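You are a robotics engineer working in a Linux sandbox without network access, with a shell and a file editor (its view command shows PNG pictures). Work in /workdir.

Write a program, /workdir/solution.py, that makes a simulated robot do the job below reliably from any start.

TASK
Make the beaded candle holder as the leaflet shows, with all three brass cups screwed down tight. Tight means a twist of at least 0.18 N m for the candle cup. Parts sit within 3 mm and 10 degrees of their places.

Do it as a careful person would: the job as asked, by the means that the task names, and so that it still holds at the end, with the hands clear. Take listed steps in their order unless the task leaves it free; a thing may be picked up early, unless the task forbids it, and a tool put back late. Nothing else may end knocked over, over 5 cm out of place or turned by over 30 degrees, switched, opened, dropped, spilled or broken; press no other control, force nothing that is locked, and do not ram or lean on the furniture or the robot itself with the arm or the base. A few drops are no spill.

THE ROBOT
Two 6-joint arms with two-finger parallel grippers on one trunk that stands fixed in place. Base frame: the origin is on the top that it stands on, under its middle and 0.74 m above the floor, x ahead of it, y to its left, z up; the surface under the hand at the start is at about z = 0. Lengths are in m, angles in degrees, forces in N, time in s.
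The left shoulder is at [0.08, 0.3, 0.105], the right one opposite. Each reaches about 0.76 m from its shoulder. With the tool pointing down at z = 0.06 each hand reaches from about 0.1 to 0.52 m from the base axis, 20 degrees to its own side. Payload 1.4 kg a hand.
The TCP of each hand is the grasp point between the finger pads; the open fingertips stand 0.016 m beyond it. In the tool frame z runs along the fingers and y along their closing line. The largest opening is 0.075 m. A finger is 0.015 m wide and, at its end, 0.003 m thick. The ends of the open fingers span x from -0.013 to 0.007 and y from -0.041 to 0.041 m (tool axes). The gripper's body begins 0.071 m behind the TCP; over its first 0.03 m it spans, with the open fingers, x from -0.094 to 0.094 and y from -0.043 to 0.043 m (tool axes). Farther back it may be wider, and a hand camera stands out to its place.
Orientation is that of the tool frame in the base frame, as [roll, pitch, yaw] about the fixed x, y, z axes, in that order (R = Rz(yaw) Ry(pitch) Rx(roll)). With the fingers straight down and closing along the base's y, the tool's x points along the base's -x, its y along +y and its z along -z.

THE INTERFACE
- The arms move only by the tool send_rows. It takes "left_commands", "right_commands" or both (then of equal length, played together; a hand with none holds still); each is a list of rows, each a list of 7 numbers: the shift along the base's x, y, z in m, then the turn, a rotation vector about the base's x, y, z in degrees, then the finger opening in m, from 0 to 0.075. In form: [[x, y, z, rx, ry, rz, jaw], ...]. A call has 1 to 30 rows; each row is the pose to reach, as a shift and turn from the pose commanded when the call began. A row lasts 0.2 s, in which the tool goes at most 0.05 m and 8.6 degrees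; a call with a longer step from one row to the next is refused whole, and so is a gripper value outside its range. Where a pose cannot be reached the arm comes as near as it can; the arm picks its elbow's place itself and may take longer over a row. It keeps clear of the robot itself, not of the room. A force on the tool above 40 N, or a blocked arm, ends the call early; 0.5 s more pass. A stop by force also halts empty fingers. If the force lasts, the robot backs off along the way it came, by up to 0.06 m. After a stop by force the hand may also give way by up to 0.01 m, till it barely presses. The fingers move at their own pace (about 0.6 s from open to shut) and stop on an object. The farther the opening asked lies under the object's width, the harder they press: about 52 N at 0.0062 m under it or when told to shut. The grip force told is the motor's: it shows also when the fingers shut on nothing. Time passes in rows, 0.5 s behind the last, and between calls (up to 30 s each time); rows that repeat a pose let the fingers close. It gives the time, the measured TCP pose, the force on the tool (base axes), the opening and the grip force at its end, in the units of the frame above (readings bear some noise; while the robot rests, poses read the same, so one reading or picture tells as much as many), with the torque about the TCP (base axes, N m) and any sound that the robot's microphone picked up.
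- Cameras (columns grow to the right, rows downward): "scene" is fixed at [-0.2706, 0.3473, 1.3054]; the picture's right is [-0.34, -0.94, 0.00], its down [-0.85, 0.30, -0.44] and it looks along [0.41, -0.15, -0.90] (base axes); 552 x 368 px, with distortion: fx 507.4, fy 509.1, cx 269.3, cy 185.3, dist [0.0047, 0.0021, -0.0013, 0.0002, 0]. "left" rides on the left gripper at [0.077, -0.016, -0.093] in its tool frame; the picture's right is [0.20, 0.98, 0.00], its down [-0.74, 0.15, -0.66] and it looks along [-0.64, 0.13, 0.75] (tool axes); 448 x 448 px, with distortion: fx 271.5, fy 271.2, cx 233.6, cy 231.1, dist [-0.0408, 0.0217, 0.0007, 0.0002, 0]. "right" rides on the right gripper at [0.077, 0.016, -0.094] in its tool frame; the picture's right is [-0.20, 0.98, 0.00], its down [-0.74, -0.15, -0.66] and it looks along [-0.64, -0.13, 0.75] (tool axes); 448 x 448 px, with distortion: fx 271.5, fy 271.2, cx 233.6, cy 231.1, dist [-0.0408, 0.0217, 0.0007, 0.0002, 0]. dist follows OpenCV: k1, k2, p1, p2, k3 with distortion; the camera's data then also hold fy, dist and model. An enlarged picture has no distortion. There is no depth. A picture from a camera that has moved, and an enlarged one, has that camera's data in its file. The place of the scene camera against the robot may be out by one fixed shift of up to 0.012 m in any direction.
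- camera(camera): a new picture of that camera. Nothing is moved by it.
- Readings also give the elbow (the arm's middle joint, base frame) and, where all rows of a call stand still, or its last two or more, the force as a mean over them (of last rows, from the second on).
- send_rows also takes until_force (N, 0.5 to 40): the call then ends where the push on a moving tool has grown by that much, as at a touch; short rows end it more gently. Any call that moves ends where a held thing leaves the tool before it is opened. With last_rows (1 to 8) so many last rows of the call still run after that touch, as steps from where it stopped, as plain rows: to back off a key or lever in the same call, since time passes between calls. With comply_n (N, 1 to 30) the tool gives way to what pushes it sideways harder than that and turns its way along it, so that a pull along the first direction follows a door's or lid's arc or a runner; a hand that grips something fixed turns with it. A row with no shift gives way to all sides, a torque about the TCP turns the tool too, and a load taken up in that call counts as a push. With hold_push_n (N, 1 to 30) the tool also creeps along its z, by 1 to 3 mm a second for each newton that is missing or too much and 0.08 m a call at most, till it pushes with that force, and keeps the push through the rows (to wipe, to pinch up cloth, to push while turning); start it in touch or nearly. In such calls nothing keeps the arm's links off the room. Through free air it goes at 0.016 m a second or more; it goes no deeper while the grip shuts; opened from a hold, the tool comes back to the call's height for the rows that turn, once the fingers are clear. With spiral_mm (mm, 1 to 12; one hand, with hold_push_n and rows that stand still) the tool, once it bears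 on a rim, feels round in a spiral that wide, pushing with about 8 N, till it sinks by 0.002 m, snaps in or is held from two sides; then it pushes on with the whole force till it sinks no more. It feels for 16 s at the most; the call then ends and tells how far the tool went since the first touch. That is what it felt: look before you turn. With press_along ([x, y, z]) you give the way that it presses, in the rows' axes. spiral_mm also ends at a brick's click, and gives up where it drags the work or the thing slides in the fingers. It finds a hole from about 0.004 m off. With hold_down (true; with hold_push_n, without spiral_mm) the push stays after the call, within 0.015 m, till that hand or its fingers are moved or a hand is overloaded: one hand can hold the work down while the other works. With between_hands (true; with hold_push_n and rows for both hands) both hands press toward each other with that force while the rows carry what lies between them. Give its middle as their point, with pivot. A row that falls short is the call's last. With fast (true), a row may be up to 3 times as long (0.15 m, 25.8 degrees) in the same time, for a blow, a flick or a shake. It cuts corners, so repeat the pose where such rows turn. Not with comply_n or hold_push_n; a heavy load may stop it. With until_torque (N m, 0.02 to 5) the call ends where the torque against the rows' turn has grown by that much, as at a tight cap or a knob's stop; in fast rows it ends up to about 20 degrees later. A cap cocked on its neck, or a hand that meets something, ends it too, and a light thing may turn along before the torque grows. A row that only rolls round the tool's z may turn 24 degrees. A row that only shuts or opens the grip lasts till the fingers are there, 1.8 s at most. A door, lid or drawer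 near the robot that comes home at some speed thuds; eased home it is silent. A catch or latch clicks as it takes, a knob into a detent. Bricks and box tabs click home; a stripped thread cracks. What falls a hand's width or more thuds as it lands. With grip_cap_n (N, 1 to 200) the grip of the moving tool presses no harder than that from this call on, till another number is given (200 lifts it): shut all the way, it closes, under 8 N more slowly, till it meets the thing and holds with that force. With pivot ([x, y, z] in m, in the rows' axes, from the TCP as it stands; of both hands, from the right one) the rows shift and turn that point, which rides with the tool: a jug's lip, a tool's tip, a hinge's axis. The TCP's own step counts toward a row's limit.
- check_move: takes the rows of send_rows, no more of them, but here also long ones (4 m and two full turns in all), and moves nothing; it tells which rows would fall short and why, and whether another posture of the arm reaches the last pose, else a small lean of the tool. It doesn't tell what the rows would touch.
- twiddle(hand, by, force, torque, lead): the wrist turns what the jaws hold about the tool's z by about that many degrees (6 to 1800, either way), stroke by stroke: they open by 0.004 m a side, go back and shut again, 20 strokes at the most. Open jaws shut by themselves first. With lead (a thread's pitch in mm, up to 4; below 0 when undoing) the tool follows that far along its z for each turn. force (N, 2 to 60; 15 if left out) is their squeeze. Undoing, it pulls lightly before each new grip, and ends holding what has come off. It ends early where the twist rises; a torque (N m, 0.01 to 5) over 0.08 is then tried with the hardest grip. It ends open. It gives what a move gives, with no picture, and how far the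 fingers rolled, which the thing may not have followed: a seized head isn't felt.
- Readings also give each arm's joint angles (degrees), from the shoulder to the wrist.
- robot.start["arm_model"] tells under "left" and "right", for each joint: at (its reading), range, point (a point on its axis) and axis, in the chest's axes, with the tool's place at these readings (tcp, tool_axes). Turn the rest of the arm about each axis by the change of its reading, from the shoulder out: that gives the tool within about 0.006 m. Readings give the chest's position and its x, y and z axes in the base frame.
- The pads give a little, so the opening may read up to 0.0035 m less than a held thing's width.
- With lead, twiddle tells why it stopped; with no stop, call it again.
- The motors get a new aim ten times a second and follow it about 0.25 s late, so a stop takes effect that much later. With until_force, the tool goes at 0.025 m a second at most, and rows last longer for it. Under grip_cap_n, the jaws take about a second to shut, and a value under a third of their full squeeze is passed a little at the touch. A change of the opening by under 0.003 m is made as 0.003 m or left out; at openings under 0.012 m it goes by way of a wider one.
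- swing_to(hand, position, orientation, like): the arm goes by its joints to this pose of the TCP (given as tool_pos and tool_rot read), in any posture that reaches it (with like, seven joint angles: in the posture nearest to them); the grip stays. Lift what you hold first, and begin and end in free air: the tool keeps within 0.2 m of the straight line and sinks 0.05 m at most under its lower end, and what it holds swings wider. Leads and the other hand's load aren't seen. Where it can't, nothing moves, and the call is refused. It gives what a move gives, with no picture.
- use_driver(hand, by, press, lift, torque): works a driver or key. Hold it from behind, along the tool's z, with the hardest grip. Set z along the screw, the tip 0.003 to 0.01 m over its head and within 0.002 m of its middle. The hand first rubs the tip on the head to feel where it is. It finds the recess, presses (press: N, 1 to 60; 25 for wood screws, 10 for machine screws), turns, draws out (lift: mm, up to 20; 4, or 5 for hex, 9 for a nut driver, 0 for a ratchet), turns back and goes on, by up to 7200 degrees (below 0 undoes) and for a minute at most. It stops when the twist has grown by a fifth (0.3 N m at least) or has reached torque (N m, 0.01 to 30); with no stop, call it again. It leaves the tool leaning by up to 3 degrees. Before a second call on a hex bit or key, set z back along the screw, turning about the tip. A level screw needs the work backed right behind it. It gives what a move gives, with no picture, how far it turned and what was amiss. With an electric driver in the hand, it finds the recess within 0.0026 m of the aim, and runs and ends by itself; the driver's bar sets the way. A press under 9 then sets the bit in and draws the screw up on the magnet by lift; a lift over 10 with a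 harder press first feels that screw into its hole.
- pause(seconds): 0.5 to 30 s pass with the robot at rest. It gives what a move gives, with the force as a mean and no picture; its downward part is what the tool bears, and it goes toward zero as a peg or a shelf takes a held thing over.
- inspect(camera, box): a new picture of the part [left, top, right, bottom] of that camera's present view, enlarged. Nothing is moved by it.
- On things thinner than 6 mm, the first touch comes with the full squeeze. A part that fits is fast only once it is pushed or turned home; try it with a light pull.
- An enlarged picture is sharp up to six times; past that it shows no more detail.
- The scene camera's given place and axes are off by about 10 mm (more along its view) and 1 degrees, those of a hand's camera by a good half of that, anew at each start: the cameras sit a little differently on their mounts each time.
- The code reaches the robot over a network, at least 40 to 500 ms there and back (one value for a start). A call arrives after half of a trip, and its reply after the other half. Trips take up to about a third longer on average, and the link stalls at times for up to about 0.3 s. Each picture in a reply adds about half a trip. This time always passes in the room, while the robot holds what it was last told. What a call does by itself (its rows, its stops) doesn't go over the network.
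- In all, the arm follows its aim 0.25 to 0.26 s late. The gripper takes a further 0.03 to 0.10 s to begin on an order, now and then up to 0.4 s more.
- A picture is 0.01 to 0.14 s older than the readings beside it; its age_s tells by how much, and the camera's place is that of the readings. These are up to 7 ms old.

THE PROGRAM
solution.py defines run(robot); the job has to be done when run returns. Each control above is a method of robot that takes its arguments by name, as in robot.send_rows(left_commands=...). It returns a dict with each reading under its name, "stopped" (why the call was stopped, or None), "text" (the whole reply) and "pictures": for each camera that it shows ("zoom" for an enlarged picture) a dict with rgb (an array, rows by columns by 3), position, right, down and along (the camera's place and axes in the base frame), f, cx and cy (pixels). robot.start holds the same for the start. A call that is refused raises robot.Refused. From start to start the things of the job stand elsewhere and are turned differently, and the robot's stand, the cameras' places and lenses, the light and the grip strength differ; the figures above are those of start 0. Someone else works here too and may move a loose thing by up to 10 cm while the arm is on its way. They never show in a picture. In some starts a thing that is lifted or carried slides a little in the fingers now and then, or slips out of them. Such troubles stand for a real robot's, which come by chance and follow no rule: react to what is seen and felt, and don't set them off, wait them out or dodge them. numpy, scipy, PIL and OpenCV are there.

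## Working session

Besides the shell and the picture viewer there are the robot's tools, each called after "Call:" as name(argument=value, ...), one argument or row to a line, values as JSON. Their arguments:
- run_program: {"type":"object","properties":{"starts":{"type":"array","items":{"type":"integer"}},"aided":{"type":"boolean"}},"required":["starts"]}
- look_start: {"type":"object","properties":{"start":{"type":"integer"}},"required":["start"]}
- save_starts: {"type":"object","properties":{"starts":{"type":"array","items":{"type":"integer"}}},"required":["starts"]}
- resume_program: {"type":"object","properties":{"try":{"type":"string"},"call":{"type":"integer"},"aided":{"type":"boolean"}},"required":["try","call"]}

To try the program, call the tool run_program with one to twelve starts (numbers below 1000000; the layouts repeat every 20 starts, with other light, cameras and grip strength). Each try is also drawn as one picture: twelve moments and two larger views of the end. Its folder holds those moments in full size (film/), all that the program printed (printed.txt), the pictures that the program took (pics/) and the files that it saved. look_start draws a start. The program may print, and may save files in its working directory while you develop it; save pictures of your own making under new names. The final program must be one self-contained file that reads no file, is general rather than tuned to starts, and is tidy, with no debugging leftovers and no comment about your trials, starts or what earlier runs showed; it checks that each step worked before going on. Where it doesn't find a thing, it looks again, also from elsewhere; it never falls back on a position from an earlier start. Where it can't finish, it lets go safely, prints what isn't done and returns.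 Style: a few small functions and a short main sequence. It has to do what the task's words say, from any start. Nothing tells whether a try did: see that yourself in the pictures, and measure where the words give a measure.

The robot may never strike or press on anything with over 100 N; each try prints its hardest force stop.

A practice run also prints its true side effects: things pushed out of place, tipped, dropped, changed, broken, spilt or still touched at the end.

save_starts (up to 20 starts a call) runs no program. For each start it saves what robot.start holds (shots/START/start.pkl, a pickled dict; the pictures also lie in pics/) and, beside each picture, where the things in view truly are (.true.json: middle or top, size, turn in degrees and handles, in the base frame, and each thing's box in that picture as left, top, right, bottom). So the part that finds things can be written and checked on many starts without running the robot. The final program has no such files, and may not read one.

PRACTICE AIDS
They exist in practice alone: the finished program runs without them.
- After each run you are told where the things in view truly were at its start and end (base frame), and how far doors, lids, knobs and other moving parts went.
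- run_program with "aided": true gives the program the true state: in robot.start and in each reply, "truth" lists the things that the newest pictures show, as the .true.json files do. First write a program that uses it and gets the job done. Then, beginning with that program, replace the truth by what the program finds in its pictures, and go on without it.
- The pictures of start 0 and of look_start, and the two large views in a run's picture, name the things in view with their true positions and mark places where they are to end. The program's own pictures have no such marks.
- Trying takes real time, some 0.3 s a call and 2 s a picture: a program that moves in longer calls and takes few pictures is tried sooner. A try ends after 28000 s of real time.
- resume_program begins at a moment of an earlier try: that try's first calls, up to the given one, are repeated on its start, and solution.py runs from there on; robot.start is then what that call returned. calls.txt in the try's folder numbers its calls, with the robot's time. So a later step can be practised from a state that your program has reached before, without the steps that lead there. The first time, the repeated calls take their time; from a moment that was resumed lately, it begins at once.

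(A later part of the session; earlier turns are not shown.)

View /workdir/pics/t.png

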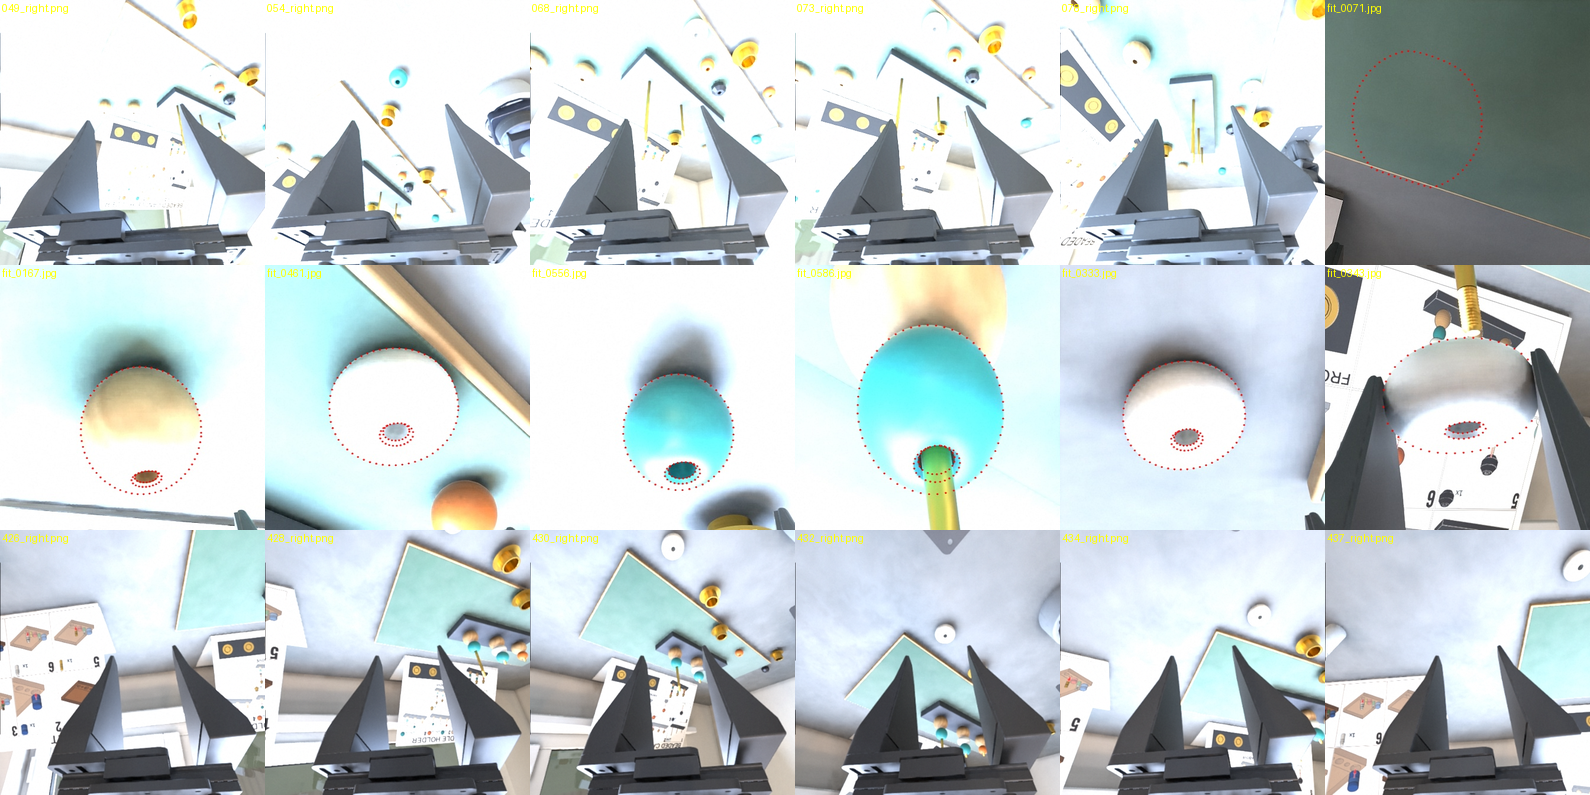

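```bash
cd /workdir; ls; ls src dev | head -150; wc -l src/*.py dev/final_v7.py solution.py
```

```text
__pycache__
dev
log.txt
pics
runs
shots
solution.py
src
src_v3
src_v5
src_v6
start0
dev:
build.sh
e1.py
e10.py
e11.py
e12.py
e13.py
e2.py
e3.py
e4.py
e5.py
e6.py
e7.py
e8.py
e9.py
ed.py
ends.py
fast.py
final_v1.py
final_v3.py
final_v4.py
final_v5.py
final_v6.py
final_v7.py
kin.py
lib.py
log.py
log.txt
mock.py
mont.py
msum.py
off.py
r42.py
replay.py
resume.txt
rsum.py
s67.py
seq.py
strip.py
sum.py
t1.py
t10.py
t11.py
t12.py
t13.py
t14.py
t15.py
t16.py
t17.py
t18.py
t19.py
t2.py
t20.py
t21.py
t22.py
t23.py
t24.py
t25.py
t26.py
t27.py
t28.py
t29.py
t3.py
t30.py
t31.py
t32.py
t33.py
t34.py
t35.py
t36.py
t37.py
t4.py
t40.py
t41.py
t42.py
t43.py
t44.py
t45.py
t46.py
t47.py
t48.py
t49.py
t5.py
t50.py
t51.py
t52.py
t53.py
t54.py
t55.py
t56.py
t57.py
t58.py
t59.py
t6.py
t60.py
t61.py
t62.py
t63.py
t64.py
t65.py
t66.py
t67.py
t7.py
t70.py
t71.py
t72.py
t73.py
t74.py
t8.py
t9.py
wrap.py
x.py

src:
10_base.py
20_calib.py
25_parts.py
30_bench.py
35_find.py
40_survey.py
50_plan.py
60_handle.py
70_assemble.py
80_main.py
   350 src/10_base.py
   249 src/20_calib.py
   202 src/25_parts.py
   161 src/30_bench.py
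    65 src/35_find.py
   131 src/40_survey.py
   177 src/50_plan.py
   153 src/60_handle.py
   226 src/70_assemble.py
    80 src/80_main.py
  1772 dev/final_v7.py
  1887 solution.py
  5453 total
```

```bash
cd /workdir; sed -n 1,420p dev/final_v7.py
```

```text
"""Makes the beaded candle holder: threads ten beads onto three rods and screws on three cups.

Lengths are in m, angles in degrees. A pose is a 4 x 4 matrix.
"""
import itertools

import cv2
import numpy as np

X, Y, Z = np.eye(3)


class Trouble(Exception):
    """A step did not work."""


# ---------------------------------------------------------------- geometry

def unit(v):
    return v / (np.linalg.norm(v, axis=-1, keepdims=True) + 1e-12)


def turn(degrees):
    """Pose that turns by a rotation vector."""
    pose = np.eye(4)
    pose[:3, :3] = cv2.Rodrigues(np.radians(np.asarray(degrees, float)))[0]
    return pose


def shift(by):
    pose = np.eye(4)
    pose[:3, 3] = by
    return pose


def rotation_vector(pose):
    return np.degrees(cv2.Rodrigues(np.ascontiguousarray(pose[:3, :3]))[0].ravel())


def apply(pose, points):
    return np.asarray(points) @ pose[:3, :3].T + pose[:3, 3]


def inverse(pose):
    return np.linalg.inv(pose)


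def bearing(v):
    return np.degrees(np.arctan2(v[1], v[0]))


def angle_between(a, b):
    return np.degrees(np.arccos(np.clip(unit(a) @ unit(b), -1, 1)))


def gap(a, b):
    """Distance between the origins of two poses."""
    return np.linalg.norm(a[:3, 3] - b[:3, 3])


def beyond(points, half):
    """How far points lie outside a box about the origin."""
    return (abs(points) - half).max(-1)


def between(a, b, share):
    """Pose part of the way from a to b."""
    pose = turn(rotation_vector(b @ inverse(a)) * share) @ a
    pose[:3, 3] = a[:3, 3] + (b[:3, 3] - a[:3, 3]) * share
    return pose


def attitude(heading, lean):
    """Fingers down, then leaning ahead by lean, the camera behind them."""
    return turn(Z * heading) @ turn(Y * (180 - lean))


# ---------------------------------------------------------------- kinematics

SHOULDER = {"left": np.array([0.06, 0.3, 0.0]), "right": np.array([0.06, -0.3, 0.0])}
LINKS = [((0.02, 0, 0.105), Y, 0), ((0, 0, 0.264), Y, -90), ((0.245, 0, 0.06), Y, -90), ((0, 0, -0.074), X, 0)]
WRIST_TO_TCP = np.array([0.044, 0, 0.1662])
JOINT_RANGE = np.array([[-140, 140], [-88, 118], [29, 175], [-88, 87], [-88, 88], [-118, 118]])


def forward(q):
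    """Tool pose, from the arm's own base, for six joint angles."""
    pose = turn(Z * q[0])
    for angle, (link, axis, zero) in zip(q[1:], LINKS):
        pose = pose @ shift(link) @ turn(axis * (angle + zero))
    return pose @ turn(Y * 180) @ turn(Z * q[5]) @ shift(WRIST_TO_TCP)


def backward(pose):
    """Joint angles for a tool pose given from the arm's own base; NaN beyond its reach."""
    wrist = apply(pose, -WRIST_TO_TCP)
    swing = bearing(wrist)
    local = turn(Z * -swing) @ pose
    side = np.degrees(np.arcsin(np.clip(local[1, 2], -1, 1)))
    lean = np.arctan2(local[0, 2], -local[2, 2])
    rest = inverse(turn(Y * -np.degrees(lean)) @ turn(X * side) @ turn(Y * 180)) @ local
    out = np.hypot(*wrist[:2]) - 0.02 - 0.074 * np.sin(lean)
    up = wrist[2] - 0.105 + 0.074 * np.cos(lean)
    a, b, c = 0.264, np.hypot(0.245, 0.06), np.hypot(out, up)
    if not 0.05 < c < a + b - 0.002:
        return np.full(6, np.nan)
    shoulder = np.degrees(np.arctan2(out, up) - np.arccos((a * a + c * c - b * b) / (2 * a * c)))
    elbow = 180 - np.degrees(np.arccos((a * a + b * b - c * c) / (2 * a * b)) - np.arctan2(0.06, 0.245))
    return np.array([swing, shoulder, elbow, 180 - shoulder - elbow - np.degrees(lean), side, bearing(rest[:2, 0])])


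def polar(swing, reach, height, lean):
    """Posture by the hand's direction and distance from the arm's base."""
    return backward(turn(Z * swing) @ shift([reach, 0, height]) @ attitude(0, lean))


def joint_room(q):
    """Degrees left to the nearest joint limit."""
    room = np.minimum(q - JOINT_RANGE[:, 0], JOINT_RANGE[:, 1] - q).min()
    return -90.0 if np.isnan(room) else room


# ---------------------------------------------------------------- pictures

class View:
    """A picture from a hand camera, with the arm's posture at that moment."""

    def __init__(self, arm, picture):
        self.arm, self.q, self.opening, self.load = arm, arm.joints(), arm.opening(), arm.load
        self.rgb = picture["rgb"].astype(np.float32)
        self.focal = np.array([picture["f"], picture.get("fy", picture["f"])])
        self.middle = np.array([picture["cx"], picture["cy"]]) - 0.5  # counted from the first pixel's middle
        self.dist = np.array(picture.get("dist", np.zeros(5)), float)
        given = shift(picture["position"])
        given[:3, :3] = np.column_stack([picture["right"], picture["down"], picture["along"]])
        self.given_mount = inverse(arm.read_pose()) @ given

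    def mount(self):
        """The camera's pose on the tool."""
        return shift(self.arm.error[11:14]) @ self.given_mount @ turn(self.arm.error[14:17])

    def tool(self):
        return self.arm.pose_at(self.q)

    def camera(self):
        return self.tool() @ self.mount()

    def project(self, points, camera=None):
        """Pixels of points; those outside the lens's field land far off the picture."""
        local = apply(inverse(self.camera() if camera is None else camera), points)
        xy = np.clip(local[..., :2] / np.maximum(local[..., 2:], 1e-4), -3, 3)
        k1, k2, p1, p2, _ = self.dist
        r2 = (xy ** 2).sum(-1, keepdims=True)
        xy = xy * (1 + k1 * r2 + k2 * r2 ** 2 + 2 * (xy @ [p2, p1])[..., None]) + r2 * [p2, p1]
        return xy * self.focal + self.middle

    def colours(self):
        """The picture, smoothed and rid of the camera's colour cast. What is burnt out stays white."""
        return np.minimum(blur(self.rgb, 0.8) * self.arm.gains, 255 * self.arm.gains.min())

    def open_sight(self, margin=0.002):
        """Mask of the pixels that neither the hand nor what it holds hides."""
        mask = np.ones(self.rgb.shape[:2], np.uint8)
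        for piece in hand_outline(self.opening, margin) + ([self.load.points()] if self.load else []):
            cv2.fillConvexPoly(mask, cv2.convexHull(self.project(piece, self.mount()).astype(np.int32)), 0)
        return cv2.erode(mask, np.ones((7, 7)), borderValue=0).astype(np.float32)


def sample(image, pixels):
    """Values of an image at an array of pixel positions; 0 outside."""
    shape = pixels.shape[:-1] + image.shape[2:]
    if not pixels.size:
        return np.zeros(shape)
    grid = np.float32(pixels).reshape(len(pixels), -1, 2)
    return cv2.remap(image, grid[..., 0], grid[..., 1], cv2.INTER_LINEAR).reshape(shape)


def blur(image, sigma):
    return cv2.GaussianBlur(image, (0, 0), sigma)


def tint(view, weights):
    """A colour difference relative to the brightness."""
    rgb = view.colours()
    return (rgb @ np.float32(weights)) / (rgb.mean(2) + 10)


def colour_gains(views):
    """Factors for red, green and blue that take out a camera's colour cast, from pictures that are mostly grey."""
    rgb = np.vstack([blur(view.rgb, 0.8).reshape(-1, 3) for view in views]) + 1
    return np.float32(DAYLIGHT / np.median(rgb / rgb[:, 1:2], axis=0))


GREEN, YELLOW, DAYLIGHT = (-0.5, 1, -0.5), (0.7, 0.3, -1), (0.95, 1, 1.055)

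# Cross sections of a finger: z, least x, thickness.
FINGER = [(0.016, -0.005, 0.003), (-0.005, -0.025, 0.008), (-0.03, -0.046, 0.019), (-0.048, -0.094, 0.04),
          (-0.062, -0.098, 0.04)]
FINGER_EDGE = 0.007


def hand_outline(opening, margin):
    """Corner points of convex pieces that make up the fingers and the palm, in the tool frame."""
    pieces = [np.array(list(itertools.product((-0.098, 0.01), (-0.07, 0.07), (-0.058, -0.09))))]
    for side, pair in itertools.product((-1, 1), zip(FINGER, FINGER[1:])):
        pieces.append(np.array([(x, side * (opening / 2 + y), z + margin) for z, least, thick in pair
                                for x in (least - margin, FINGER_EDGE + margin) for y in (-margin, thick + margin)]))
    return pieces


# ---------------------------------------------------------------- an arm

WIDE = 0.075
REST = {"left": polar(60, 0.2, 0.24, 22), "right": polar(0, 0.2, 0.24, 22)}  # of an idle hand
SWING_PLAY = 0.11  # the first joint trails its motor by this much


class Arm:
    """One arm, driven in true poses. Its error holds the joint offsets (6), the shift (3) and tilt (2)
    of its base, and the shift (3) and turn (3) of the camera on its mount."""

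    def __init__(self, robot, hand):
        self.robot, self.hand, self.reply = robot, hand, robot.start
        self.error, self.swing, self.gains = np.zeros(17), 0.0, np.ones(3, np.float32)
        self.jaw = min(self.opening(), WIDE)
        self.load = None  # the part in the fingers, with its pose in the tool's frame
        self.wide_view = View(self, robot.start["pictures"][hand])

    def opening(self):
        return self.reply[self.hand + "_opening"]

    def force(self):
        return np.array(self.reply[self.hand + "_wrist_force"])

    def read_pose(self):
        roll, pitch, yaw = self.reply[self.hand + "_tool_rot"]
        return shift(self.reply[self.hand + "_tool_pos"]) @ turn(Z * yaw) @ turn(Y * pitch) @ turn(X * roll)

    def joints(self):
        q = backward(shift(-SHOULDER[self.hand]) @ self.read_pose())
        q[0] = self.swing = np.clip(self.swing, q[0] - SWING_PLAY, q[0] + SWING_PLAY)
        return q

    def base(self):
        return shift(SHOULDER[self.hand] + self.error[6:9]) @ turn([*self.error[9:11], 0])

    def pose_at(self, q):
        return self.base() @ forward(q + self.error[:6])

    def joints_for(self, pose):
        return backward(inverse(self.base()) @ pose) - self.error[:6]

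    def pose(self):
        return self.pose_at(self.joints())

    def look(self):
        return View(self, self.robot.camera(camera=self.hand)["pictures"][self.hand])

    def close_up(self, point, width):
        """An enlarged picture of a given width round a point in the tool's frame."""
        wide, mount = self.wide_view, self.wide_view.mount()
        size = np.clip(width * wide.focal[0] / np.linalg.norm(point - mount[:3, 3]), 75, 300)
        corner = np.clip(wide.project(point, mount) - size / 2, 0, len(wide.rgb) - size)
        box = [int(edge) for edge in (*corner, *(corner.astype(int) + int(size)))]
        return View(self, self.robot.inspect(camera=self.hand, box=box)["pictures"]["zoom"])

    def send(self, rows, **options):
        try:
            self.reply = self.robot.send_rows(**{self.hand + "_commands": np.asarray(rows).tolist()}, **options)
        except self.robot.Refused as refusal:
            raise Trouble(f"a move was refused: {refusal}")
        return self.reply["stopped"]

    def play(self, postures, **options):
        """Goes through postures, one a row. Tells why it was stopped, if it was."""
        if min(map(joint_room, postures)) < min(joint_room(self.joints()), 0) - 2:
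            raise Trouble("a pose is out of reach")
        postures = [q for a, b in zip([self.joints(), *postures], postures) for q in self.arc(a, b, 0.04, 7.5)]
        origin = shift(SHOULDER[self.hand]) @ forward(self.joints())
        for first in range(0, len(postures), 22):
            poses = [shift(SHOULDER[self.hand]) @ forward(q) for q in postures[first:first + 22]]
            rows = [[*(pose - origin)[:3, 3], *rotation_vector(pose @ inverse(origin)), self.jaw] for pose in poses]
            stopped, origin = self.send(rows, **options), poses[-1]
            if stopped:
                return stopped
            if gap(self.read_pose(), origin) > 0.025:
                raise Trouble("the arm fell short")

    def go(self, postures):
        """Goes through postures in free air."""
        if self.play(postures + postures[-1:] * 2):
            raise Trouble("the arm was stopped on its way: " + self.reply["stopped"])

    def steps(self, start, goal, stride, swing=6):
        a, b = self.pose_at(start), self.pose_at(goal)
        count = max(gap(a, b) / stride, np.linalg.norm(rotation_vector(b @ inverse(a))) / swing,
                    abs(goal - start).max() / swing, 1)
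        return np.linspace(0, 1, int(np.ceil(count)) + 1)[1:]

    def line(self, start, pose, stride=0.015):
        """Postures along a straight line from the posture start."""
        goal = self.joints_for(pose)
        if joint_room(goal) < -5:
            return [goal]
        return [self.joints_for(between(self.pose_at(start), pose, s)) for s in self.steps(start, goal, stride)]

    def arc(self, start, goal, stride=0.025, swing=6):
        """Postures that turn all joints evenly."""
        if joint_room(goal) < -5:
            return [goal]
        return [start + (goal - start) * s for s in self.steps(start, goal, stride, swing)]

    def glide(self, pose, stride=0.015, **options):
        postures = self.line(self.joints(), pose, stride)
        return self.play(postures + postures[-1:], **options)

    def settle(self, pose, within, tries=3):
        """Takes out what friction and sag leave between the hand and a pose. The height may be 2 mm off."""
        for _ in range(tries):
            off = (self.pose() - pose)[:3, 3]
            level = abs(off[2]) < 0.002
            if level and np.hypot(*off[:2]) < within and abs(rotation_vector(pose @ inverse(self.pose()))).max() < 0.7:
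                break
            self.glide(shift(Z * off[2] * (0.7 if level else 0.3)) @ pose)

    def lower(self, pose, stride=0.002):
        """Goes slowly down to a pose, and once more where it stays a little above it."""
        for _ in range(2):
            stopped = self.glide(pose, stride, until_force=25)
            if stopped or not 0.0015 < (self.pose() - pose)[2, 3] < 0.004:
                break

    def eased(self, pose):
        """A pose with the fingers leaning away from the arm's base as far as the joints need it."""
        place = shift(pose[:3, 3])
        axis = unit(np.cross(apply(pose, -WRIST_TO_TCP) - self.base()[:3, 3], Z))
        return max((place @ turn(axis * lean) @ inverse(place) @ pose for lean in range(0, 41, 2)),
                   key=lambda leaning: min(joint_room(self.joints_for(leaning)), 0.5))

    def lift(self, height):
        self.glide(self.eased(shift(Z * height) @ self.pose()), 0.01)

    def set_jaw(self, jaw, force=200):
        self.jaw = jaw
        self.send([[0, 0, 0, 0, 0, 0, jaw]] * 4, grip_cap_n=force)

    def rest(self):
        return self.pose_at(REST[self.hand])


# ---------------------------------------------------------------- the foot, and calibrating on it

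BOARD_TOP, FOOT_TOP = 0.012, 0.032
FOOT_HALF, FELT_HALF, BOARD_HALF = np.array([0.0375, 0.13]), np.array([0.127, 0.307]), np.array([0.13, 0.31])
RODS = np.array([[0, 0.09, 0.095], [0, 0, 0.116], [0, -0.09, 0.161]])  # tips: short, middle, long
ROD_RADIUS = 0.003
FINGERTIP = np.array([0.006, 0.00165, 0.015])  # the corner that is uppermost in the hand's picture
ERROR_SPREAD = np.array([1, 1, 1.5, 4, 1.5, 4, 0.02, 0.02, 0.01, 1, 1, 0.007, 0.007, 0.007, 0.6, 0.6, 0.6])


def level_pose(place):
    """Pose of something flat on the table, from its x, y and turn."""
    return shift([place[0], place[1], 0]) @ turn(Z * place[2])


def rectangle(half, height, spacing):
    """Points round a rectangle, and their outward directions."""
    points, outward = [], []
    for axis, side in itertools.product((0, 1), (-1, 1)):
        for along in np.arange(-half[1 - axis] + 0.006, half[1 - axis] - 0.005, spacing):
            points.append(np.roll([side * half[axis], along], axis).tolist() + [height])
            outward.append(side * np.eye(3)[axis])
    return np.array(points), np.array(outward)


def across(view, camera, points, along, toward):
    """Pixels of points on edges that run along given directions, and the edges' normals in the picture."""
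    pixels = view.project(points, camera)
    normals = unit(view.project(points + along * 1e-3, camera) - pixels)[:, ::-1] * [-1, 1]
    side = ((view.project(points + toward * 1e-3, camera) - pixels) * normals).sum(1)
    return pixels, normals * np.where(side < 0, -1, 1)[:, None]


def profile(image, pixels, normals, offsets):
    """An image's values at offsets along each normal."""
    return sample(image, pixels[:, None] + normals[:, None] * np.atleast_2d(offsets)[..., None])


def colour_step(view, pixels, normals, width=2.0):
    """How far along each normal the colour is halfway from one side's to the other's."""
    colours = profile(view.rgb, pixels, normals, np.linspace(-width, width, 17))
    before, after = colours[:, :3].mean(1, keepdims=True), colours[:, -3:].mean(1, keepdims=True)
    share = ((colours - before) * (after - before)).sum(2) / (((after - before) ** 2).sum(2) + 1e-6)
    return (0.5 - np.clip(share, -0.2, 1.2).mean(1)) * 2.125 * width


class Marks:
    """Points of a thing (in its own frame) and the lines in a picture on which they were found."""

    def __init__(self, view, points, pixels, normals, found):
        self.view, self.points, self.pixels, self.normals = view, points[found], pixels[found], normals[found]

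    def within(self, mask):
        return Marks(self.view, self.points, self.pixels, self.normals, sample(mask, self.pixels) > 0.99)

    def misfit(self, pose, camera):
        return ((self.view.project(apply(pose, self.points), camera) - self.pixels) * self.normals).sum(1)


def best_offsets(score, offsets, least):
    best = score.argmax(1)
    return offsets[best, None], (score.max(1) > least) & (best > 0) & (best < len(offsets) - 1)


def felt_marks(view, pose, points, to_felt, reach):
    """Finds where the green felt begins along the given edges."""
    to_felt = to_felt @ pose[:3, :3].T
    pixels, normals = across(view, view.camera(), apply(pose, points), np.cross(Z, to_felt), to_felt)
    offsets, green = np.arange(-reach, reach + 0.1, 0.25), tint(view, GREEN)
    rise = profile(green, pixels, normals, offsets + 1.5) - profile(green, pixels, normals, offsets - 1.5)
```

```bash
cd /workdir; sed -n 420,850p dev/final_v7.py
```

```text
    rise = profile(green, pixels, normals, offsets + 1.5) - profile(green, pixels, normals, offsets - 1.5)
    offset, found = best_offsets(rise * (profile(green, pixels, normals, offsets + 3) > 0.05), offsets, 0.04)
    pixels = pixels + normals * offset
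    pixels += normals * colour_step(view, pixels, normals)[:, None]
    return Marks(view, points, pixels, normals, found & (sample(view.open_sight(), pixels) > 0.99))


def foot_marks(view, pose, reach):
    points, outward = rectangle(FOOT_HALF, FOOT_TOP - 0.0005, 0.006)
    facing = ((apply(inverse(pose), view.camera()[:3, 3]) - points) * outward).sum(1) > 0
    points[facing] += Z * (BOARD_TOP + 0.002 - FOOT_TOP) - outward[facing] * 0.0008
    return felt_marks(view, pose, points, outward, reach)


def board_marks(view, pose, reach):
    points, outward = rectangle(FELT_HALF, BOARD_TOP, 0.015)
    return felt_marks(view, pose, points, -outward, reach)


def rod_points(covered=(FOOT_TOP,) * 3):
    """Points along the rods, above the heights up to which they are covered."""
    return np.array([[x, y, z] for (x, y, tip), low in zip(RODS, covered)
                     for z in np.arange(tip - 0.002, min(low + 0.002, tip - 0.003), -0.003)])


def rod_marks(view, pose, points, reach):
    """Finds the middle of the rods at the given points."""
    world, camera = apply(pose, points), view.camera()
    pixels, normals = across(view, camera, world, Z, camera[:3, 0])
    half = np.linalg.norm(view.project(world + unit(np.cross(Z, world - camera[:3, 3])) * ROD_RADIUS) - pixels, axis=1)
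    half, offsets, yellow = half[:, None], np.arange(-reach, reach + 0.1, 0.25), tint(view, YELLOW)
    sides = [profile(yellow, pixels, normals * s, s * offsets + half - 1.2)
             - profile(yellow, pixels, normals * s, s * offsets + half + 1.2) for s in (-1, 1)]
    offset, found = best_offsets(sides[0] + sides[1] - abs(sides[0] - sides[1]) / 2, offsets, 0.25)
    pixels = pixels + normals * offset
    pixels += normals * sum(colour_step(view, pixels + s * normals * half, normals, 1.6) for s in (-1, 1))[:, None] / 2
    return Marks(view, points, pixels, normals, found & (sample(view.open_sight(), pixels) > 0.99))


def share_of_rods(views, pose, points):
    """The share of those points on the rods that should be in sight at which the pictures show a rod.
    Where only a few should be in sight, it stays high."""
    shown = expected = 12
    for view in views:
        shown += (abs(rod_marks(view, pose, points, 2.5).misfit(pose, view.camera())) < 1.5).sum()
        expected += (sample(view.open_sight(), view.project(apply(pose, points))) > 0.99).sum()
    return shown / expected


CELL = 0.002
PLAN = np.stack(np.meshgrid(np.arange(0.04, 0.66, CELL), np.arange(-0.4, 0.72, CELL), indexing="ij"), -1)


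def from_above(views, heights, rate, sight=lambda view: view.open_sight(0.008)):
    """A plan of the table: the mean of what rate makes of each picture, near pictures counting most."""
    points, total, count = np.dstack([PLAN, heights + np.zeros(PLAN.shape[:2])]), 0, 0.05
    for view in views:
        pixels = view.project(points)
        weight = (sample(sight(view), pixels) > 0.99) * 0.1 / ((points - view.camera()[:3, 3]) ** 2).sum(-1)
        total, count = total + weight[..., None] * np.atleast_3d(sample(rate(view), pixels)), count + weight[..., None]
    return np.float32(total / count)


def best_place(plan, pattern, turns, near, within):
    """The score and the x, y and turn at which a plan is highest in the first zone of a pattern
    and lowest in the others."""
    grid, best = np.stack(np.meshgrid(*[np.arange(-130, 131) * CELL] * 2, indexing="ij"), -1), (0, None)
    for angle in turns:
        high, *lows = (zone / zone.sum() for zone in pattern(grid @ turn(Z * angle)[:2, :2]))
        score = cv2.filter2D(plan, -1, np.float32(high - np.mean(lows, axis=0)), borderType=cv2.BORDER_CONSTANT)
        if near is not None:
            score *= np.linalg.norm(PLAN - near[:2], axis=-1) < within
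        cell = np.unravel_index(score.argmax(), score.shape)
        best = max(best, (score[cell], np.array([*PLAN[cell], angle])), key=lambda entry: entry[0])
    return best


def spot_foot(views, turns=range(-12, 13, 3), near=None):
    """How clearly the pictures show a gap of the foot's size in the felt, and its rough place."""
    def pattern(grid):
        outside = beyond(grid, FOOT_HALF)
        return (outside > 0.004) & (outside < 0.03), outside < 0

    felt = from_above(views, (BOARD_TOP + FOOT_TOP) / 2, lambda view: np.clip(tint(view, GREEN) / 0.04 - 1.3, -1, 1))
    return best_place(felt, pattern, turns, near, 0.07)


def find_foot(views, turns=range(-12, 13, 3)):
    clearness, place = spot_foot(views, turns)
    if clearness < 0.6:
        raise Trouble("the foot is not to be seen")
    return place


def fingertip_marks(arm):
    """Opens the fingers in steps and finds their tips as what is darker than in the other pictures."""
    views = []
    for jaw in (0.016, 0.038, 0.06):
        arm.set_jaw(jaw)
        views.append(arm.close_up(Z * 0.012, 0.11))
    return fingertips_in(views)


def fingertips_in(views):
    greys = [blur(view.rgb.mean(2), 0.8) for view in views]
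    behind, found = np.max(greys, axis=0), []
    for view, grey in zip(views, greys):
        dark = cv2.morphologyEx(np.uint8(grey < 0.78 * behind), cv2.MORPH_OPEN, np.ones((3, 3)))
        points = (FINGERTIP + Y * view.opening / 2) * [[1, -1, 1], [1, 1, 1]]
        guess = view.project(points, view.mount())
        upward = unit(view.project(points.mean(0) + Z * 0.002, view.mount()) - guess.mean(0))
        count, labels, stats, _ = cv2.connectedComponentsWithStats(dark)
        tips = []
        for label in (n for n in range(1, count) if stats[n, cv2.CC_STAT_AREA] > 300):
            pixels = np.argwhere(labels == label)[:, ::-1]
            height = pixels @ upward
            tips.append(pixels[height > height.max() - 2.5].mean(0) + upward)
        pairs = [np.array(pair) for pair in itertools.permutations(tips, 2)
                 if np.linalg.norm(pair[1] - pair[0] - guess[1] + guess[0]) < 0.28 * np.ptp(guess[:, 0]) + 3]
        if pairs:
            found.append((view, points, min(pairs, key=lambda pair: np.linalg.norm(pair - guess))))
    return found


def robust_fit(misfit, start, spread, tolerance, begin=None, steps=6):
    """Least squares that discounts stray marks and keeps each value near its start by its spread."""
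    x, unit_step = (start if begin is None else begin) - start, np.eye(len(start)) * 1e-3
    x = x / spread
    for _ in range(steps):
        here = misfit(start + x * spread)
        slope = np.column_stack([(misfit(start + (x + d) * spread) - here) / 1e-3 for d in unit_step])
        weight = 1 / (tolerance ** 2 + here ** 2)
        change = np.linalg.solve(slope.T @ (slope * weight[:, None]) + np.eye(len(x)), -slope.T @ (weight * here) - x)
        x += change
        if abs(change).max() < 1e-3:
            break
    return start + x * spread


def calibrate(arms, views, tips):
    """Fits the errors of the arms, and the places of the foot and the board, to all the pictures."""
    def unpack(values):
        for arm, error in zip(arms, values[6:].reshape(-1, 17)):
            arm.error = error
        return level_pose(values[:3]), level_pose(values[:3] + values[3:6])

    def misfit(values, marks):
        poses = unpack(values)
        parts = [3 * (view.project(points, view.mount()) - pixels).ravel() for view, points, pixels in tips]
        for view, things in marks:
            camera = view.camera()
            parts += [found.misfit(poses[which], camera) for which, found in things]
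        return np.concatenate(parts)

    rough = {arm: find_foot([view for view in views if view.arm is arm]) for arm in arms}
    start = np.concatenate([np.mean(list(rough.values()), axis=0), np.zeros(3 + 17 * len(arms))])
    spread = np.concatenate([[0.1, 0.1, 10, 0.01, 0.01, 2], *[ERROR_SPREAD] * len(arms)])
    values = robust_fit(lambda v: misfit(v, []), start, spread, 5)
    marks = [(view, [(0, rough_foot_marks(view, rough[view.arm]))]) for view in views]
    for tolerance, reach in ((12, 12), (8, 7), (4, 4), (3, 2.5), (3, 0)):
        values = robust_fit(lambda v: misfit(v, marks), start, spread, tolerance, begin=values)
        foot_pose, board_pose = unpack(values)
        if reach:
            marks = [(view, [(0, foot_marks(view, foot_pose, reach)),
                             (0, rod_marks(view, foot_pose, rod_points(), reach)),
                             (1, board_marks(view, board_pose, reach))]) for view in views]
    return foot_pose, board_pose


def rough_foot_marks(view, foot):
    """Marks on the foot's outline, wherever near the given place this one picture shows it."""
    clearness, place = spot_foot([view], near=foot)
    points, outward = rectangle(FOOT_HALF, FOOT_TOP, 0.02)
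    pose = level_pose(place if clearness else foot)
    outward = outward @ pose[:3, :3].T
    pixels, normals = across(view, view.camera(), apply(pose, points), np.cross(Z, outward), outward)
    return Marks(view, points, pixels, normals, (sample(view.open_sight(), pixels) > 0.99) & (clearness > 0.9))


# ---------------------------------------------------------------- the parts, and fitting them to a picture

def rings(outline, count=40):
    """Points on circles about the z axis, given by their radii and heights."""
    angles = np.arange(count) * 2 * np.pi / count
    return np.array([(r * np.cos(a), r * np.sin(a), z) for r, z in outline for a in angles])


class Kind:
    """A sort of part: round about its z axis, with its origin half way up. It consists of convex pieces,
    the top one first, and shows rims (radius, height). Its colour is a mean and a spread of colour_code."""

    def __init__(self, name, pieces, rims, colour, grip_width, grip_height, pad):
        self.name, self.pieces, self.rims, self.colour = name, [rings(p) for p in pieces], rims, np.array(colour)
        self.grip_width, self.grip_height, self.pad = grip_width, grip_height, np.array(pad)
        self.points = np.vstack(self.pieces)
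        self.radius, self.height = self.points[:, 0].max(), np.ptp(self.points[:, 2])
        self.bulk = np.linalg.norm(self.points, axis=1).max()

    def grip(self, lean):
        """The tool's pose on the part."""
        return shift(Z * self.grip_height) @ attitude(0, lean) @ shift(-self.pad)


HOLE = [(0.0047, 0), (0.0037, 0.001)]  # radius and depth of the two ends of its chamfer


def bead(name, radius, face, height, colour, fullness=2, levels=np.sin(np.linspace(-np.pi / 2, np.pi / 2, 13))):
    outline = [(np.sqrt(radius ** 2 - (radius ** 2 - face ** 2) * abs(s) ** fullness), s * height / 2) for s in levels]
    return Kind(name, [outline], [(r, side * (height / 2 - depth)) for side in (-1, 1) for r, depth in HOLE], colour,
                2 * radius, 0, (0, 0, max(0.007, 0.019 - 0.4 * height)))


KINDS = LARGE, SMALL, DISC, ROUND, FACETED, CUP = (
    bead("large bead", 0.0191, 0.0094, 0.033, [(0.17, 0.23, 0), (0.1, 0.12, 0.6)]),
    bead("small bead", 0.0129, 0.0076, 0.021, [(0.5, 0.45, -0.2), (0.16, 0.22, 0.7)]),
    bead("disc bead", 0.0181, 0.0136, 0.016, [(-0.02, -0.02, 0.55), (0.09, 0.09, 0.25)], 2.6),
    bead("round bead", 0.015, 0.0075, 0.026, [(-0.8, -0.08, -0.2), (0.28, 0.12, 0.7)]),
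    bead("faceted bead", 0.0159, 0.0088, 0.024, [(-0.03, -0.12, -0.9), (0.09, 0.1, 0.45)], 2, (-1, -0.4, 0.4, 1)),
    Kind("candle cup", [[(0.0136, 0.018), (0.0135, -0.0042)], [(0.0214, -0.0029), (0.0214, -0.0054)],
                        [(0.0082, -0.0054), (0.0082, -0.018)]], [(0.0136, 0.018), (0.0115, 0.018)],
         [(0.22, 0.9, -0.5), (0.18, 0.42, 1)], 0.0276, 0.012, (-0.002, 0, 0.007)))

SHORT, MIDDLE, LONG = range(3)
ORDER = [(LARGE, SHORT), (LARGE, MIDDLE), (LARGE, LONG), (SMALL, SHORT), (DISC, MIDDLE), (ROUND, LONG),
         (ROUND, MIDDLE), (DISC, LONG), (FACETED, LONG), (SMALL, LONG), (CUP, SHORT), (CUP, MIDDLE), (CUP, LONG)]


class Part:
    def __init__(self, kind, pose):
        self.kind, self.pose = kind, pose

    def points(self):
        return apply(self.pose, self.kind.points)


def pointing(axis):
    """A turn that takes the z axis to the given one."""
    return turn(Z * bearing(axis)) @ turn(Y * angle_between(Z, axis))


def loop_marks(points, pixels, spacing):
    """Evenly spaced points along a closed convex line in a picture, with its outward normals."""
    closed = np.vstack([np.hstack([points, pixels])] * 2)[:len(points) + 1]
    way = np.append(0, np.cumsum(np.linalg.norm(np.diff(closed[:, 3:], axis=0), axis=1)))
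    stops = np.arange(spacing / 2, way[-1], spacing)
    leg = np.searchsorted(way, stops) - 1
    step = closed[leg + 1] - closed[leg]
    marks = closed[leg] + step * ((stops - way[leg]) / (way[leg + 1] - way[leg]))[:, None]
    normals = unit(step[:, :2:-1] * [1, -1])
    return marks[:, :3], normals * np.sign(((marks[:, 3:] - pixels.mean(0)) * normals).sum(1))[:, None]


def crossing(tensors, normals):
    """By how much the picture changes more along each normal than across it."""
    xx, xy, yy = np.moveaxis(tensors, -1, 0)
    nx, ny = normals[:, :1], normals[:, 1:]
    along = np.maximum(xx * nx * nx + 2 * xy * nx * ny + yy * ny * ny, 0)
    return np.sqrt(along) - np.sqrt(np.maximum(xx + yy - along, 0))


REACHES = (0.004, 0.0025, 0.002, 0.0015, 0.001, 0.0006)  # within which edges are sought as a fit goes on


class Sight:
    """A picture made ready for fitting parts to its edges. Poses are given in the tool's frame."""

    def __init__(self, view):
        self.view, self.mount = view, view.mount()
        rgb = blur(view.rgb, 0.9)
        gx, gy = (cv2.Sobel(rgb, cv2.CV_32F, *order) / 8 / (blur(rgb, 4) + 15) for order in ((1, 0), (0, 1)))
        self.tensor = np.dstack([(gx * gx).mean(2), (gx * gy).mean(2), (gy * gy).mean(2)])
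        self.coarse = blur(self.tensor, view.focal[0] / 400)

    def pixels(self, pose, points):
        return self.view.project(apply(pose, points), self.mount)

    def scale(self, pose):
        """Pixels to a metre at the part."""
        return self.view.focal[0] / gap(pose, self.mount)

    def edges(self, kind, pose):
        """Points on the edges that a part shows, and the edges' normals in the picture."""
        eye, spacing = apply(inverse(pose), self.mount[:3, 3]), 0.002 * self.scale(pose)
        found, nearer = [], []
        for piece in kind.pieces[::1 if eye[2] > 0 else -1]:
            pixels = self.pixels(pose, piece)
            hull = cv2.convexHull(np.float32(pixels), returnPoints=False).ravel()
            points, normals = loop_marks(piece[hull], pixels[hull], spacing)
            pixels, free = self.pixels(pose, points), np.ones(len(points), bool)
            for their_pixels, their_normals in nearer:
                free &= ((pixels[:, None] - their_pixels) * their_normals).sum(2).max(1, initial=0) > spacing / 4
            nearer.append((pixels, normals))
            found.append((points[free], normals[free]))
        for radius, z in kind.rims:
            if (eye[2] - z) * np.sign(z) > (-0.05 if kind is CUP else 0.1) * np.linalg.norm(eye):
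                points = rings([(radius, z)], 24)
                points, normals = loop_marks(points, self.pixels(pose, points), spacing * (0.4 + 40 * radius))
                sunk = kind.height / 2 - abs(z) > 1e-4
                shown = (points[:, :2] @ eye[:2] < radius * abs(eye[2] - z)) | (not sunk)
                found.append((points[shown], normals[shown]))
        points, normals = map(np.vstack, zip(*found))
        shown = ~self.behind_finger(apply(pose, points))
        return points[shown], normals[shown]

    def behind_finger(self, points):
        eye, hidden = self.mount[:3, 3], False
        for x in (FINGER_EDGE, 0, -0.01, -0.02):
            share = np.minimum((x - eye[0]) / (points[:, :1] - eye[0]), 1)
            x, y, z = (eye + (points - eye) * share).T
            beyond_face = abs(y) - self.view.opening / 2
            hidden |= (x < FINGER_EDGE + 1e-4) & (z < 0.017 + np.minimum(0, x + 0.005)) & (beyond_face > 0)\
                & (beyond_face < 0.004 + 0.35 * (0.016 - z))
        return hidden

    def strength(self, pixels, normals, offsets):
        """How clearly an edge runs across each normal at the offsets along it."""
        return crossing(profile(self.tensor, pixels, normals, offsets), normals)

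    def marks(self, kind, pose, reach):
        """The clearest edge within reach of each of the part's edge points."""
        points, normals = self.edges(kind, pose)
        pixels, reach = self.pixels(pose, points), max(reach * self.scale(pose), 1.5)
        offsets = np.linspace(-reach, reach, 2 * int(reach * 1.5) + 3)
        strength = self.strength(pixels, normals, offsets)
        best = (np.sqrt(np.maximum(strength, 0)) * (1 - 0.5 * (offsets / reach) ** 2))[:, 1:-1].argmax(1) + 1
        before, peak, after = (strength[np.arange(len(best)), best + n] for n in (-1, 0, 1))
        finer = np.clip((after - before) / (2 * np.maximum(2 * peak - before - after, 1e-6)), -1, 1)
        pixels = pixels + normals * (offsets[best] + finer * (offsets[1] - offsets[0]))[:, None]
        return Marks(self.view, points, pixels, normals, peak > 0.006)

    def fit(self, kind, start, spread, reaches):
        """Moves a pose, by about its spread in x, y, z and about x and y, till the edges agree."""
        def moved(values):
            return start @ shift(values[:3]) @ turn([*values[3:], 0])

        values = np.zeros(5)
        for reach in reaches:
            marks, scale = self.marks(kind, moved(values), reach), self.scale(start)
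            if len(marks.points) > 8:
                values = robust_fit(lambda v: marks.misfit(moved(v), self.mount) / scale, np.zeros(5), spread,
                                    max(reach / 3, 0.4 / scale), begin=values, steps=2)
        return moved(values)

    def slide(self, kind, pose, span):
        """Slides a pose across the line of sight to where its edges agree best. Gives that agreement too."""
        points, normals = self.edges(kind, pose)
        step = np.linspace(-span, span, 2 * int(span / 0.001) + 1)
        shifts = np.stack(np.meshgrid(step, step), -1).reshape(-1, 2)
        pixels = self.pixels(pose, points)[:, None] + shifts * self.scale(pose)
        agreement = (np.minimum(crossing(sample(self.coarse, pixels), normals) / 0.02, 1) - 0.3).sum(0)
        best = agreement.argmax()
        return agreement[best], shift(self.mount[:3, :2] @ shifts[best]) @ pose

    def evidence(self, kind, pose):
        """How clearly each of the part's edge points lies on an edge, from 0 to 1."""
        points, normals = self.edges(kind, pose)
        slack = max(0.5, 0.0002 * self.scale(pose))
        strength = self.strength(self.pixels(pose, points), normals, [-slack, 0, slack]).max(1)
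        return np.maximum(strength, 0) / (np.maximum(strength, 0) + 0.012)

    def search(self, kind, guesses, span, spread):
        """The pose that fits best, starting from several guesses, and the share of its edges that are seen."""
        poses = [self.fit(kind, guesses[0], spread, REACHES[3:])]
        for span in (span, 0.004):
            rough = sorted((self.slide(kind, guess, span) for guess in guesses), key=lambda entry: -entry[0])
            poses += [self.fit(kind, pose, spread, REACHES[n % 2:]) for n, (_, pose) in enumerate(rough[:30])]
            best = max(poses, key=lambda pose: (self.evidence(kind, pose) - 0.35).sum())
            line_of_sight = unit((best - self.mount)[:3, 3])
            guesses = [best @ turn([x, y, 0]) for x in (0, -14, 14) for y in (0, -14, 14)]
            guesses += [shift(line_of_sight * farther) @ best for farther in (-0.006, -0.003, 0.003, 0.006)]
        best = self.fit(kind, best, spread, (0.0006, 0.0005))
        return best, self.evidence(kind, best).sum() / max(len(self.edges(kind, best)[0]), 30)


def all_turns(kind, count=140):
    """Turns that point a part's axis every way, upright first. A bead's two ends are alike."""
    z, angle = np.linspace(1, -1, count), np.arange(count) * np.pi * (3 - 5 ** 0.5)
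    axes = np.column_stack([np.sqrt(1 - z * z) * np.cos(angle), np.sqrt(1 - z * z) * np.sin(angle), z])
    return [pointing(axis) for axis in axes if kind is CUP or axis[2] > -0.02]


# ---------------------------------------------------------------- the table, and keeping clear of what is on it

SIDE = {"left": 1, "right": -1}
TRAVEL_HEIGHT = 0.24
ARM_BERTH = 0.035  # the robot keeps this much room between its arms
LEAFLET_HALF, LEAFLET_SLOPE = 0.21, 0.68  # half its width, and how far it leans back for its height


def hand_spheres(arm, opening):
    """Rows of x, y, z and radius that cover the hand and its camera, in the tool frame."""
    rows = [(x, y, -0.075, 0.014) for x in np.linspace(-0.086, -0.002, 6) for y in np.linspace(-0.05, 0.05, 7)]
    rows += [(0.09 - 0.105 * s, -0.018 * SIDE[arm.hand], -0.106 - 0.019 * s, 0.019 - 0.008 * s)
             for s in np.linspace(0, 1, 7)]
    for z in (0.016, 0.01, 0.003, -0.005, -0.016, -0.03, -0.039, -0.048):
        least, thick = (np.interp(-z, -np.array(FINGER)[:, 0], np.array(FINGER)[:, n]) for n in (1, 2))
        rows += [(x, side * (opening / 2 + y), z, 0) for side in (-1, 1) for y in (0, thick)
                 for x in np.linspace(least, FINGER_EDGE, 2 + int((FINGER_EDGE - least) / 0.012))]
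    return np.array(rows)


def arm_links(arm, q):
    """Spheres that cover the base and upper arm at a posture, and those that cover the forearm and wrist."""
    true = q + arm.error[:6]
    shoulder = arm.base() @ turn(Z * true[0]) @ shift(LINKS[0][0])
    elbow = shoulder @ turn(Y * true[1]) @ shift(LINKS[1][0])
    bend = apply(elbow @ turn(Y * (true[2] - 90)), LINKS[2][0])
    wrist = apply(arm.pose_at(q), [-WRIST_TO_TCP, Z * 0.05 - WRIST_TO_TCP])
    upper = np.vstack([np.linspace([*arm.base()[:3, 3], 0.061], [*apply(arm.base(), Z * 0.1), 0.061], 8),
                       np.linspace([*shoulder[:3, 3], 0.04], [*elbow[:3, 3], 0.04], 12)])
    return upper, np.insert(np.vstack([np.linspace(elbow[:3, 3], bend, 6), wrist]), 3, 0.042, axis=1)


def room_between(spheres, others):
    return (np.linalg.norm(spheres[:, None, :3] - others[:, :3], axis=2) - spheres[:, 3:] - others[:, 3]).min()


class Bench:
    """Both arms, and what is known of the things on the table."""

    def __init__(self, robot):
        self.arms = [Arm(robot, hand) for hand in SHOULDER]
        self.foot = self.board = self.leaflet = None
        self.loose, self.stacks = [], [[], [], []]
        self.tried = []  # the grasps that were tried for the present part
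        self.lookouts = itertools.cycle((1, 0.8, 0.9))  # each look round is from other places

    def other(self, arm):
        return self.arms[arm is self.arms[0]]

    def ground(self, points):
```

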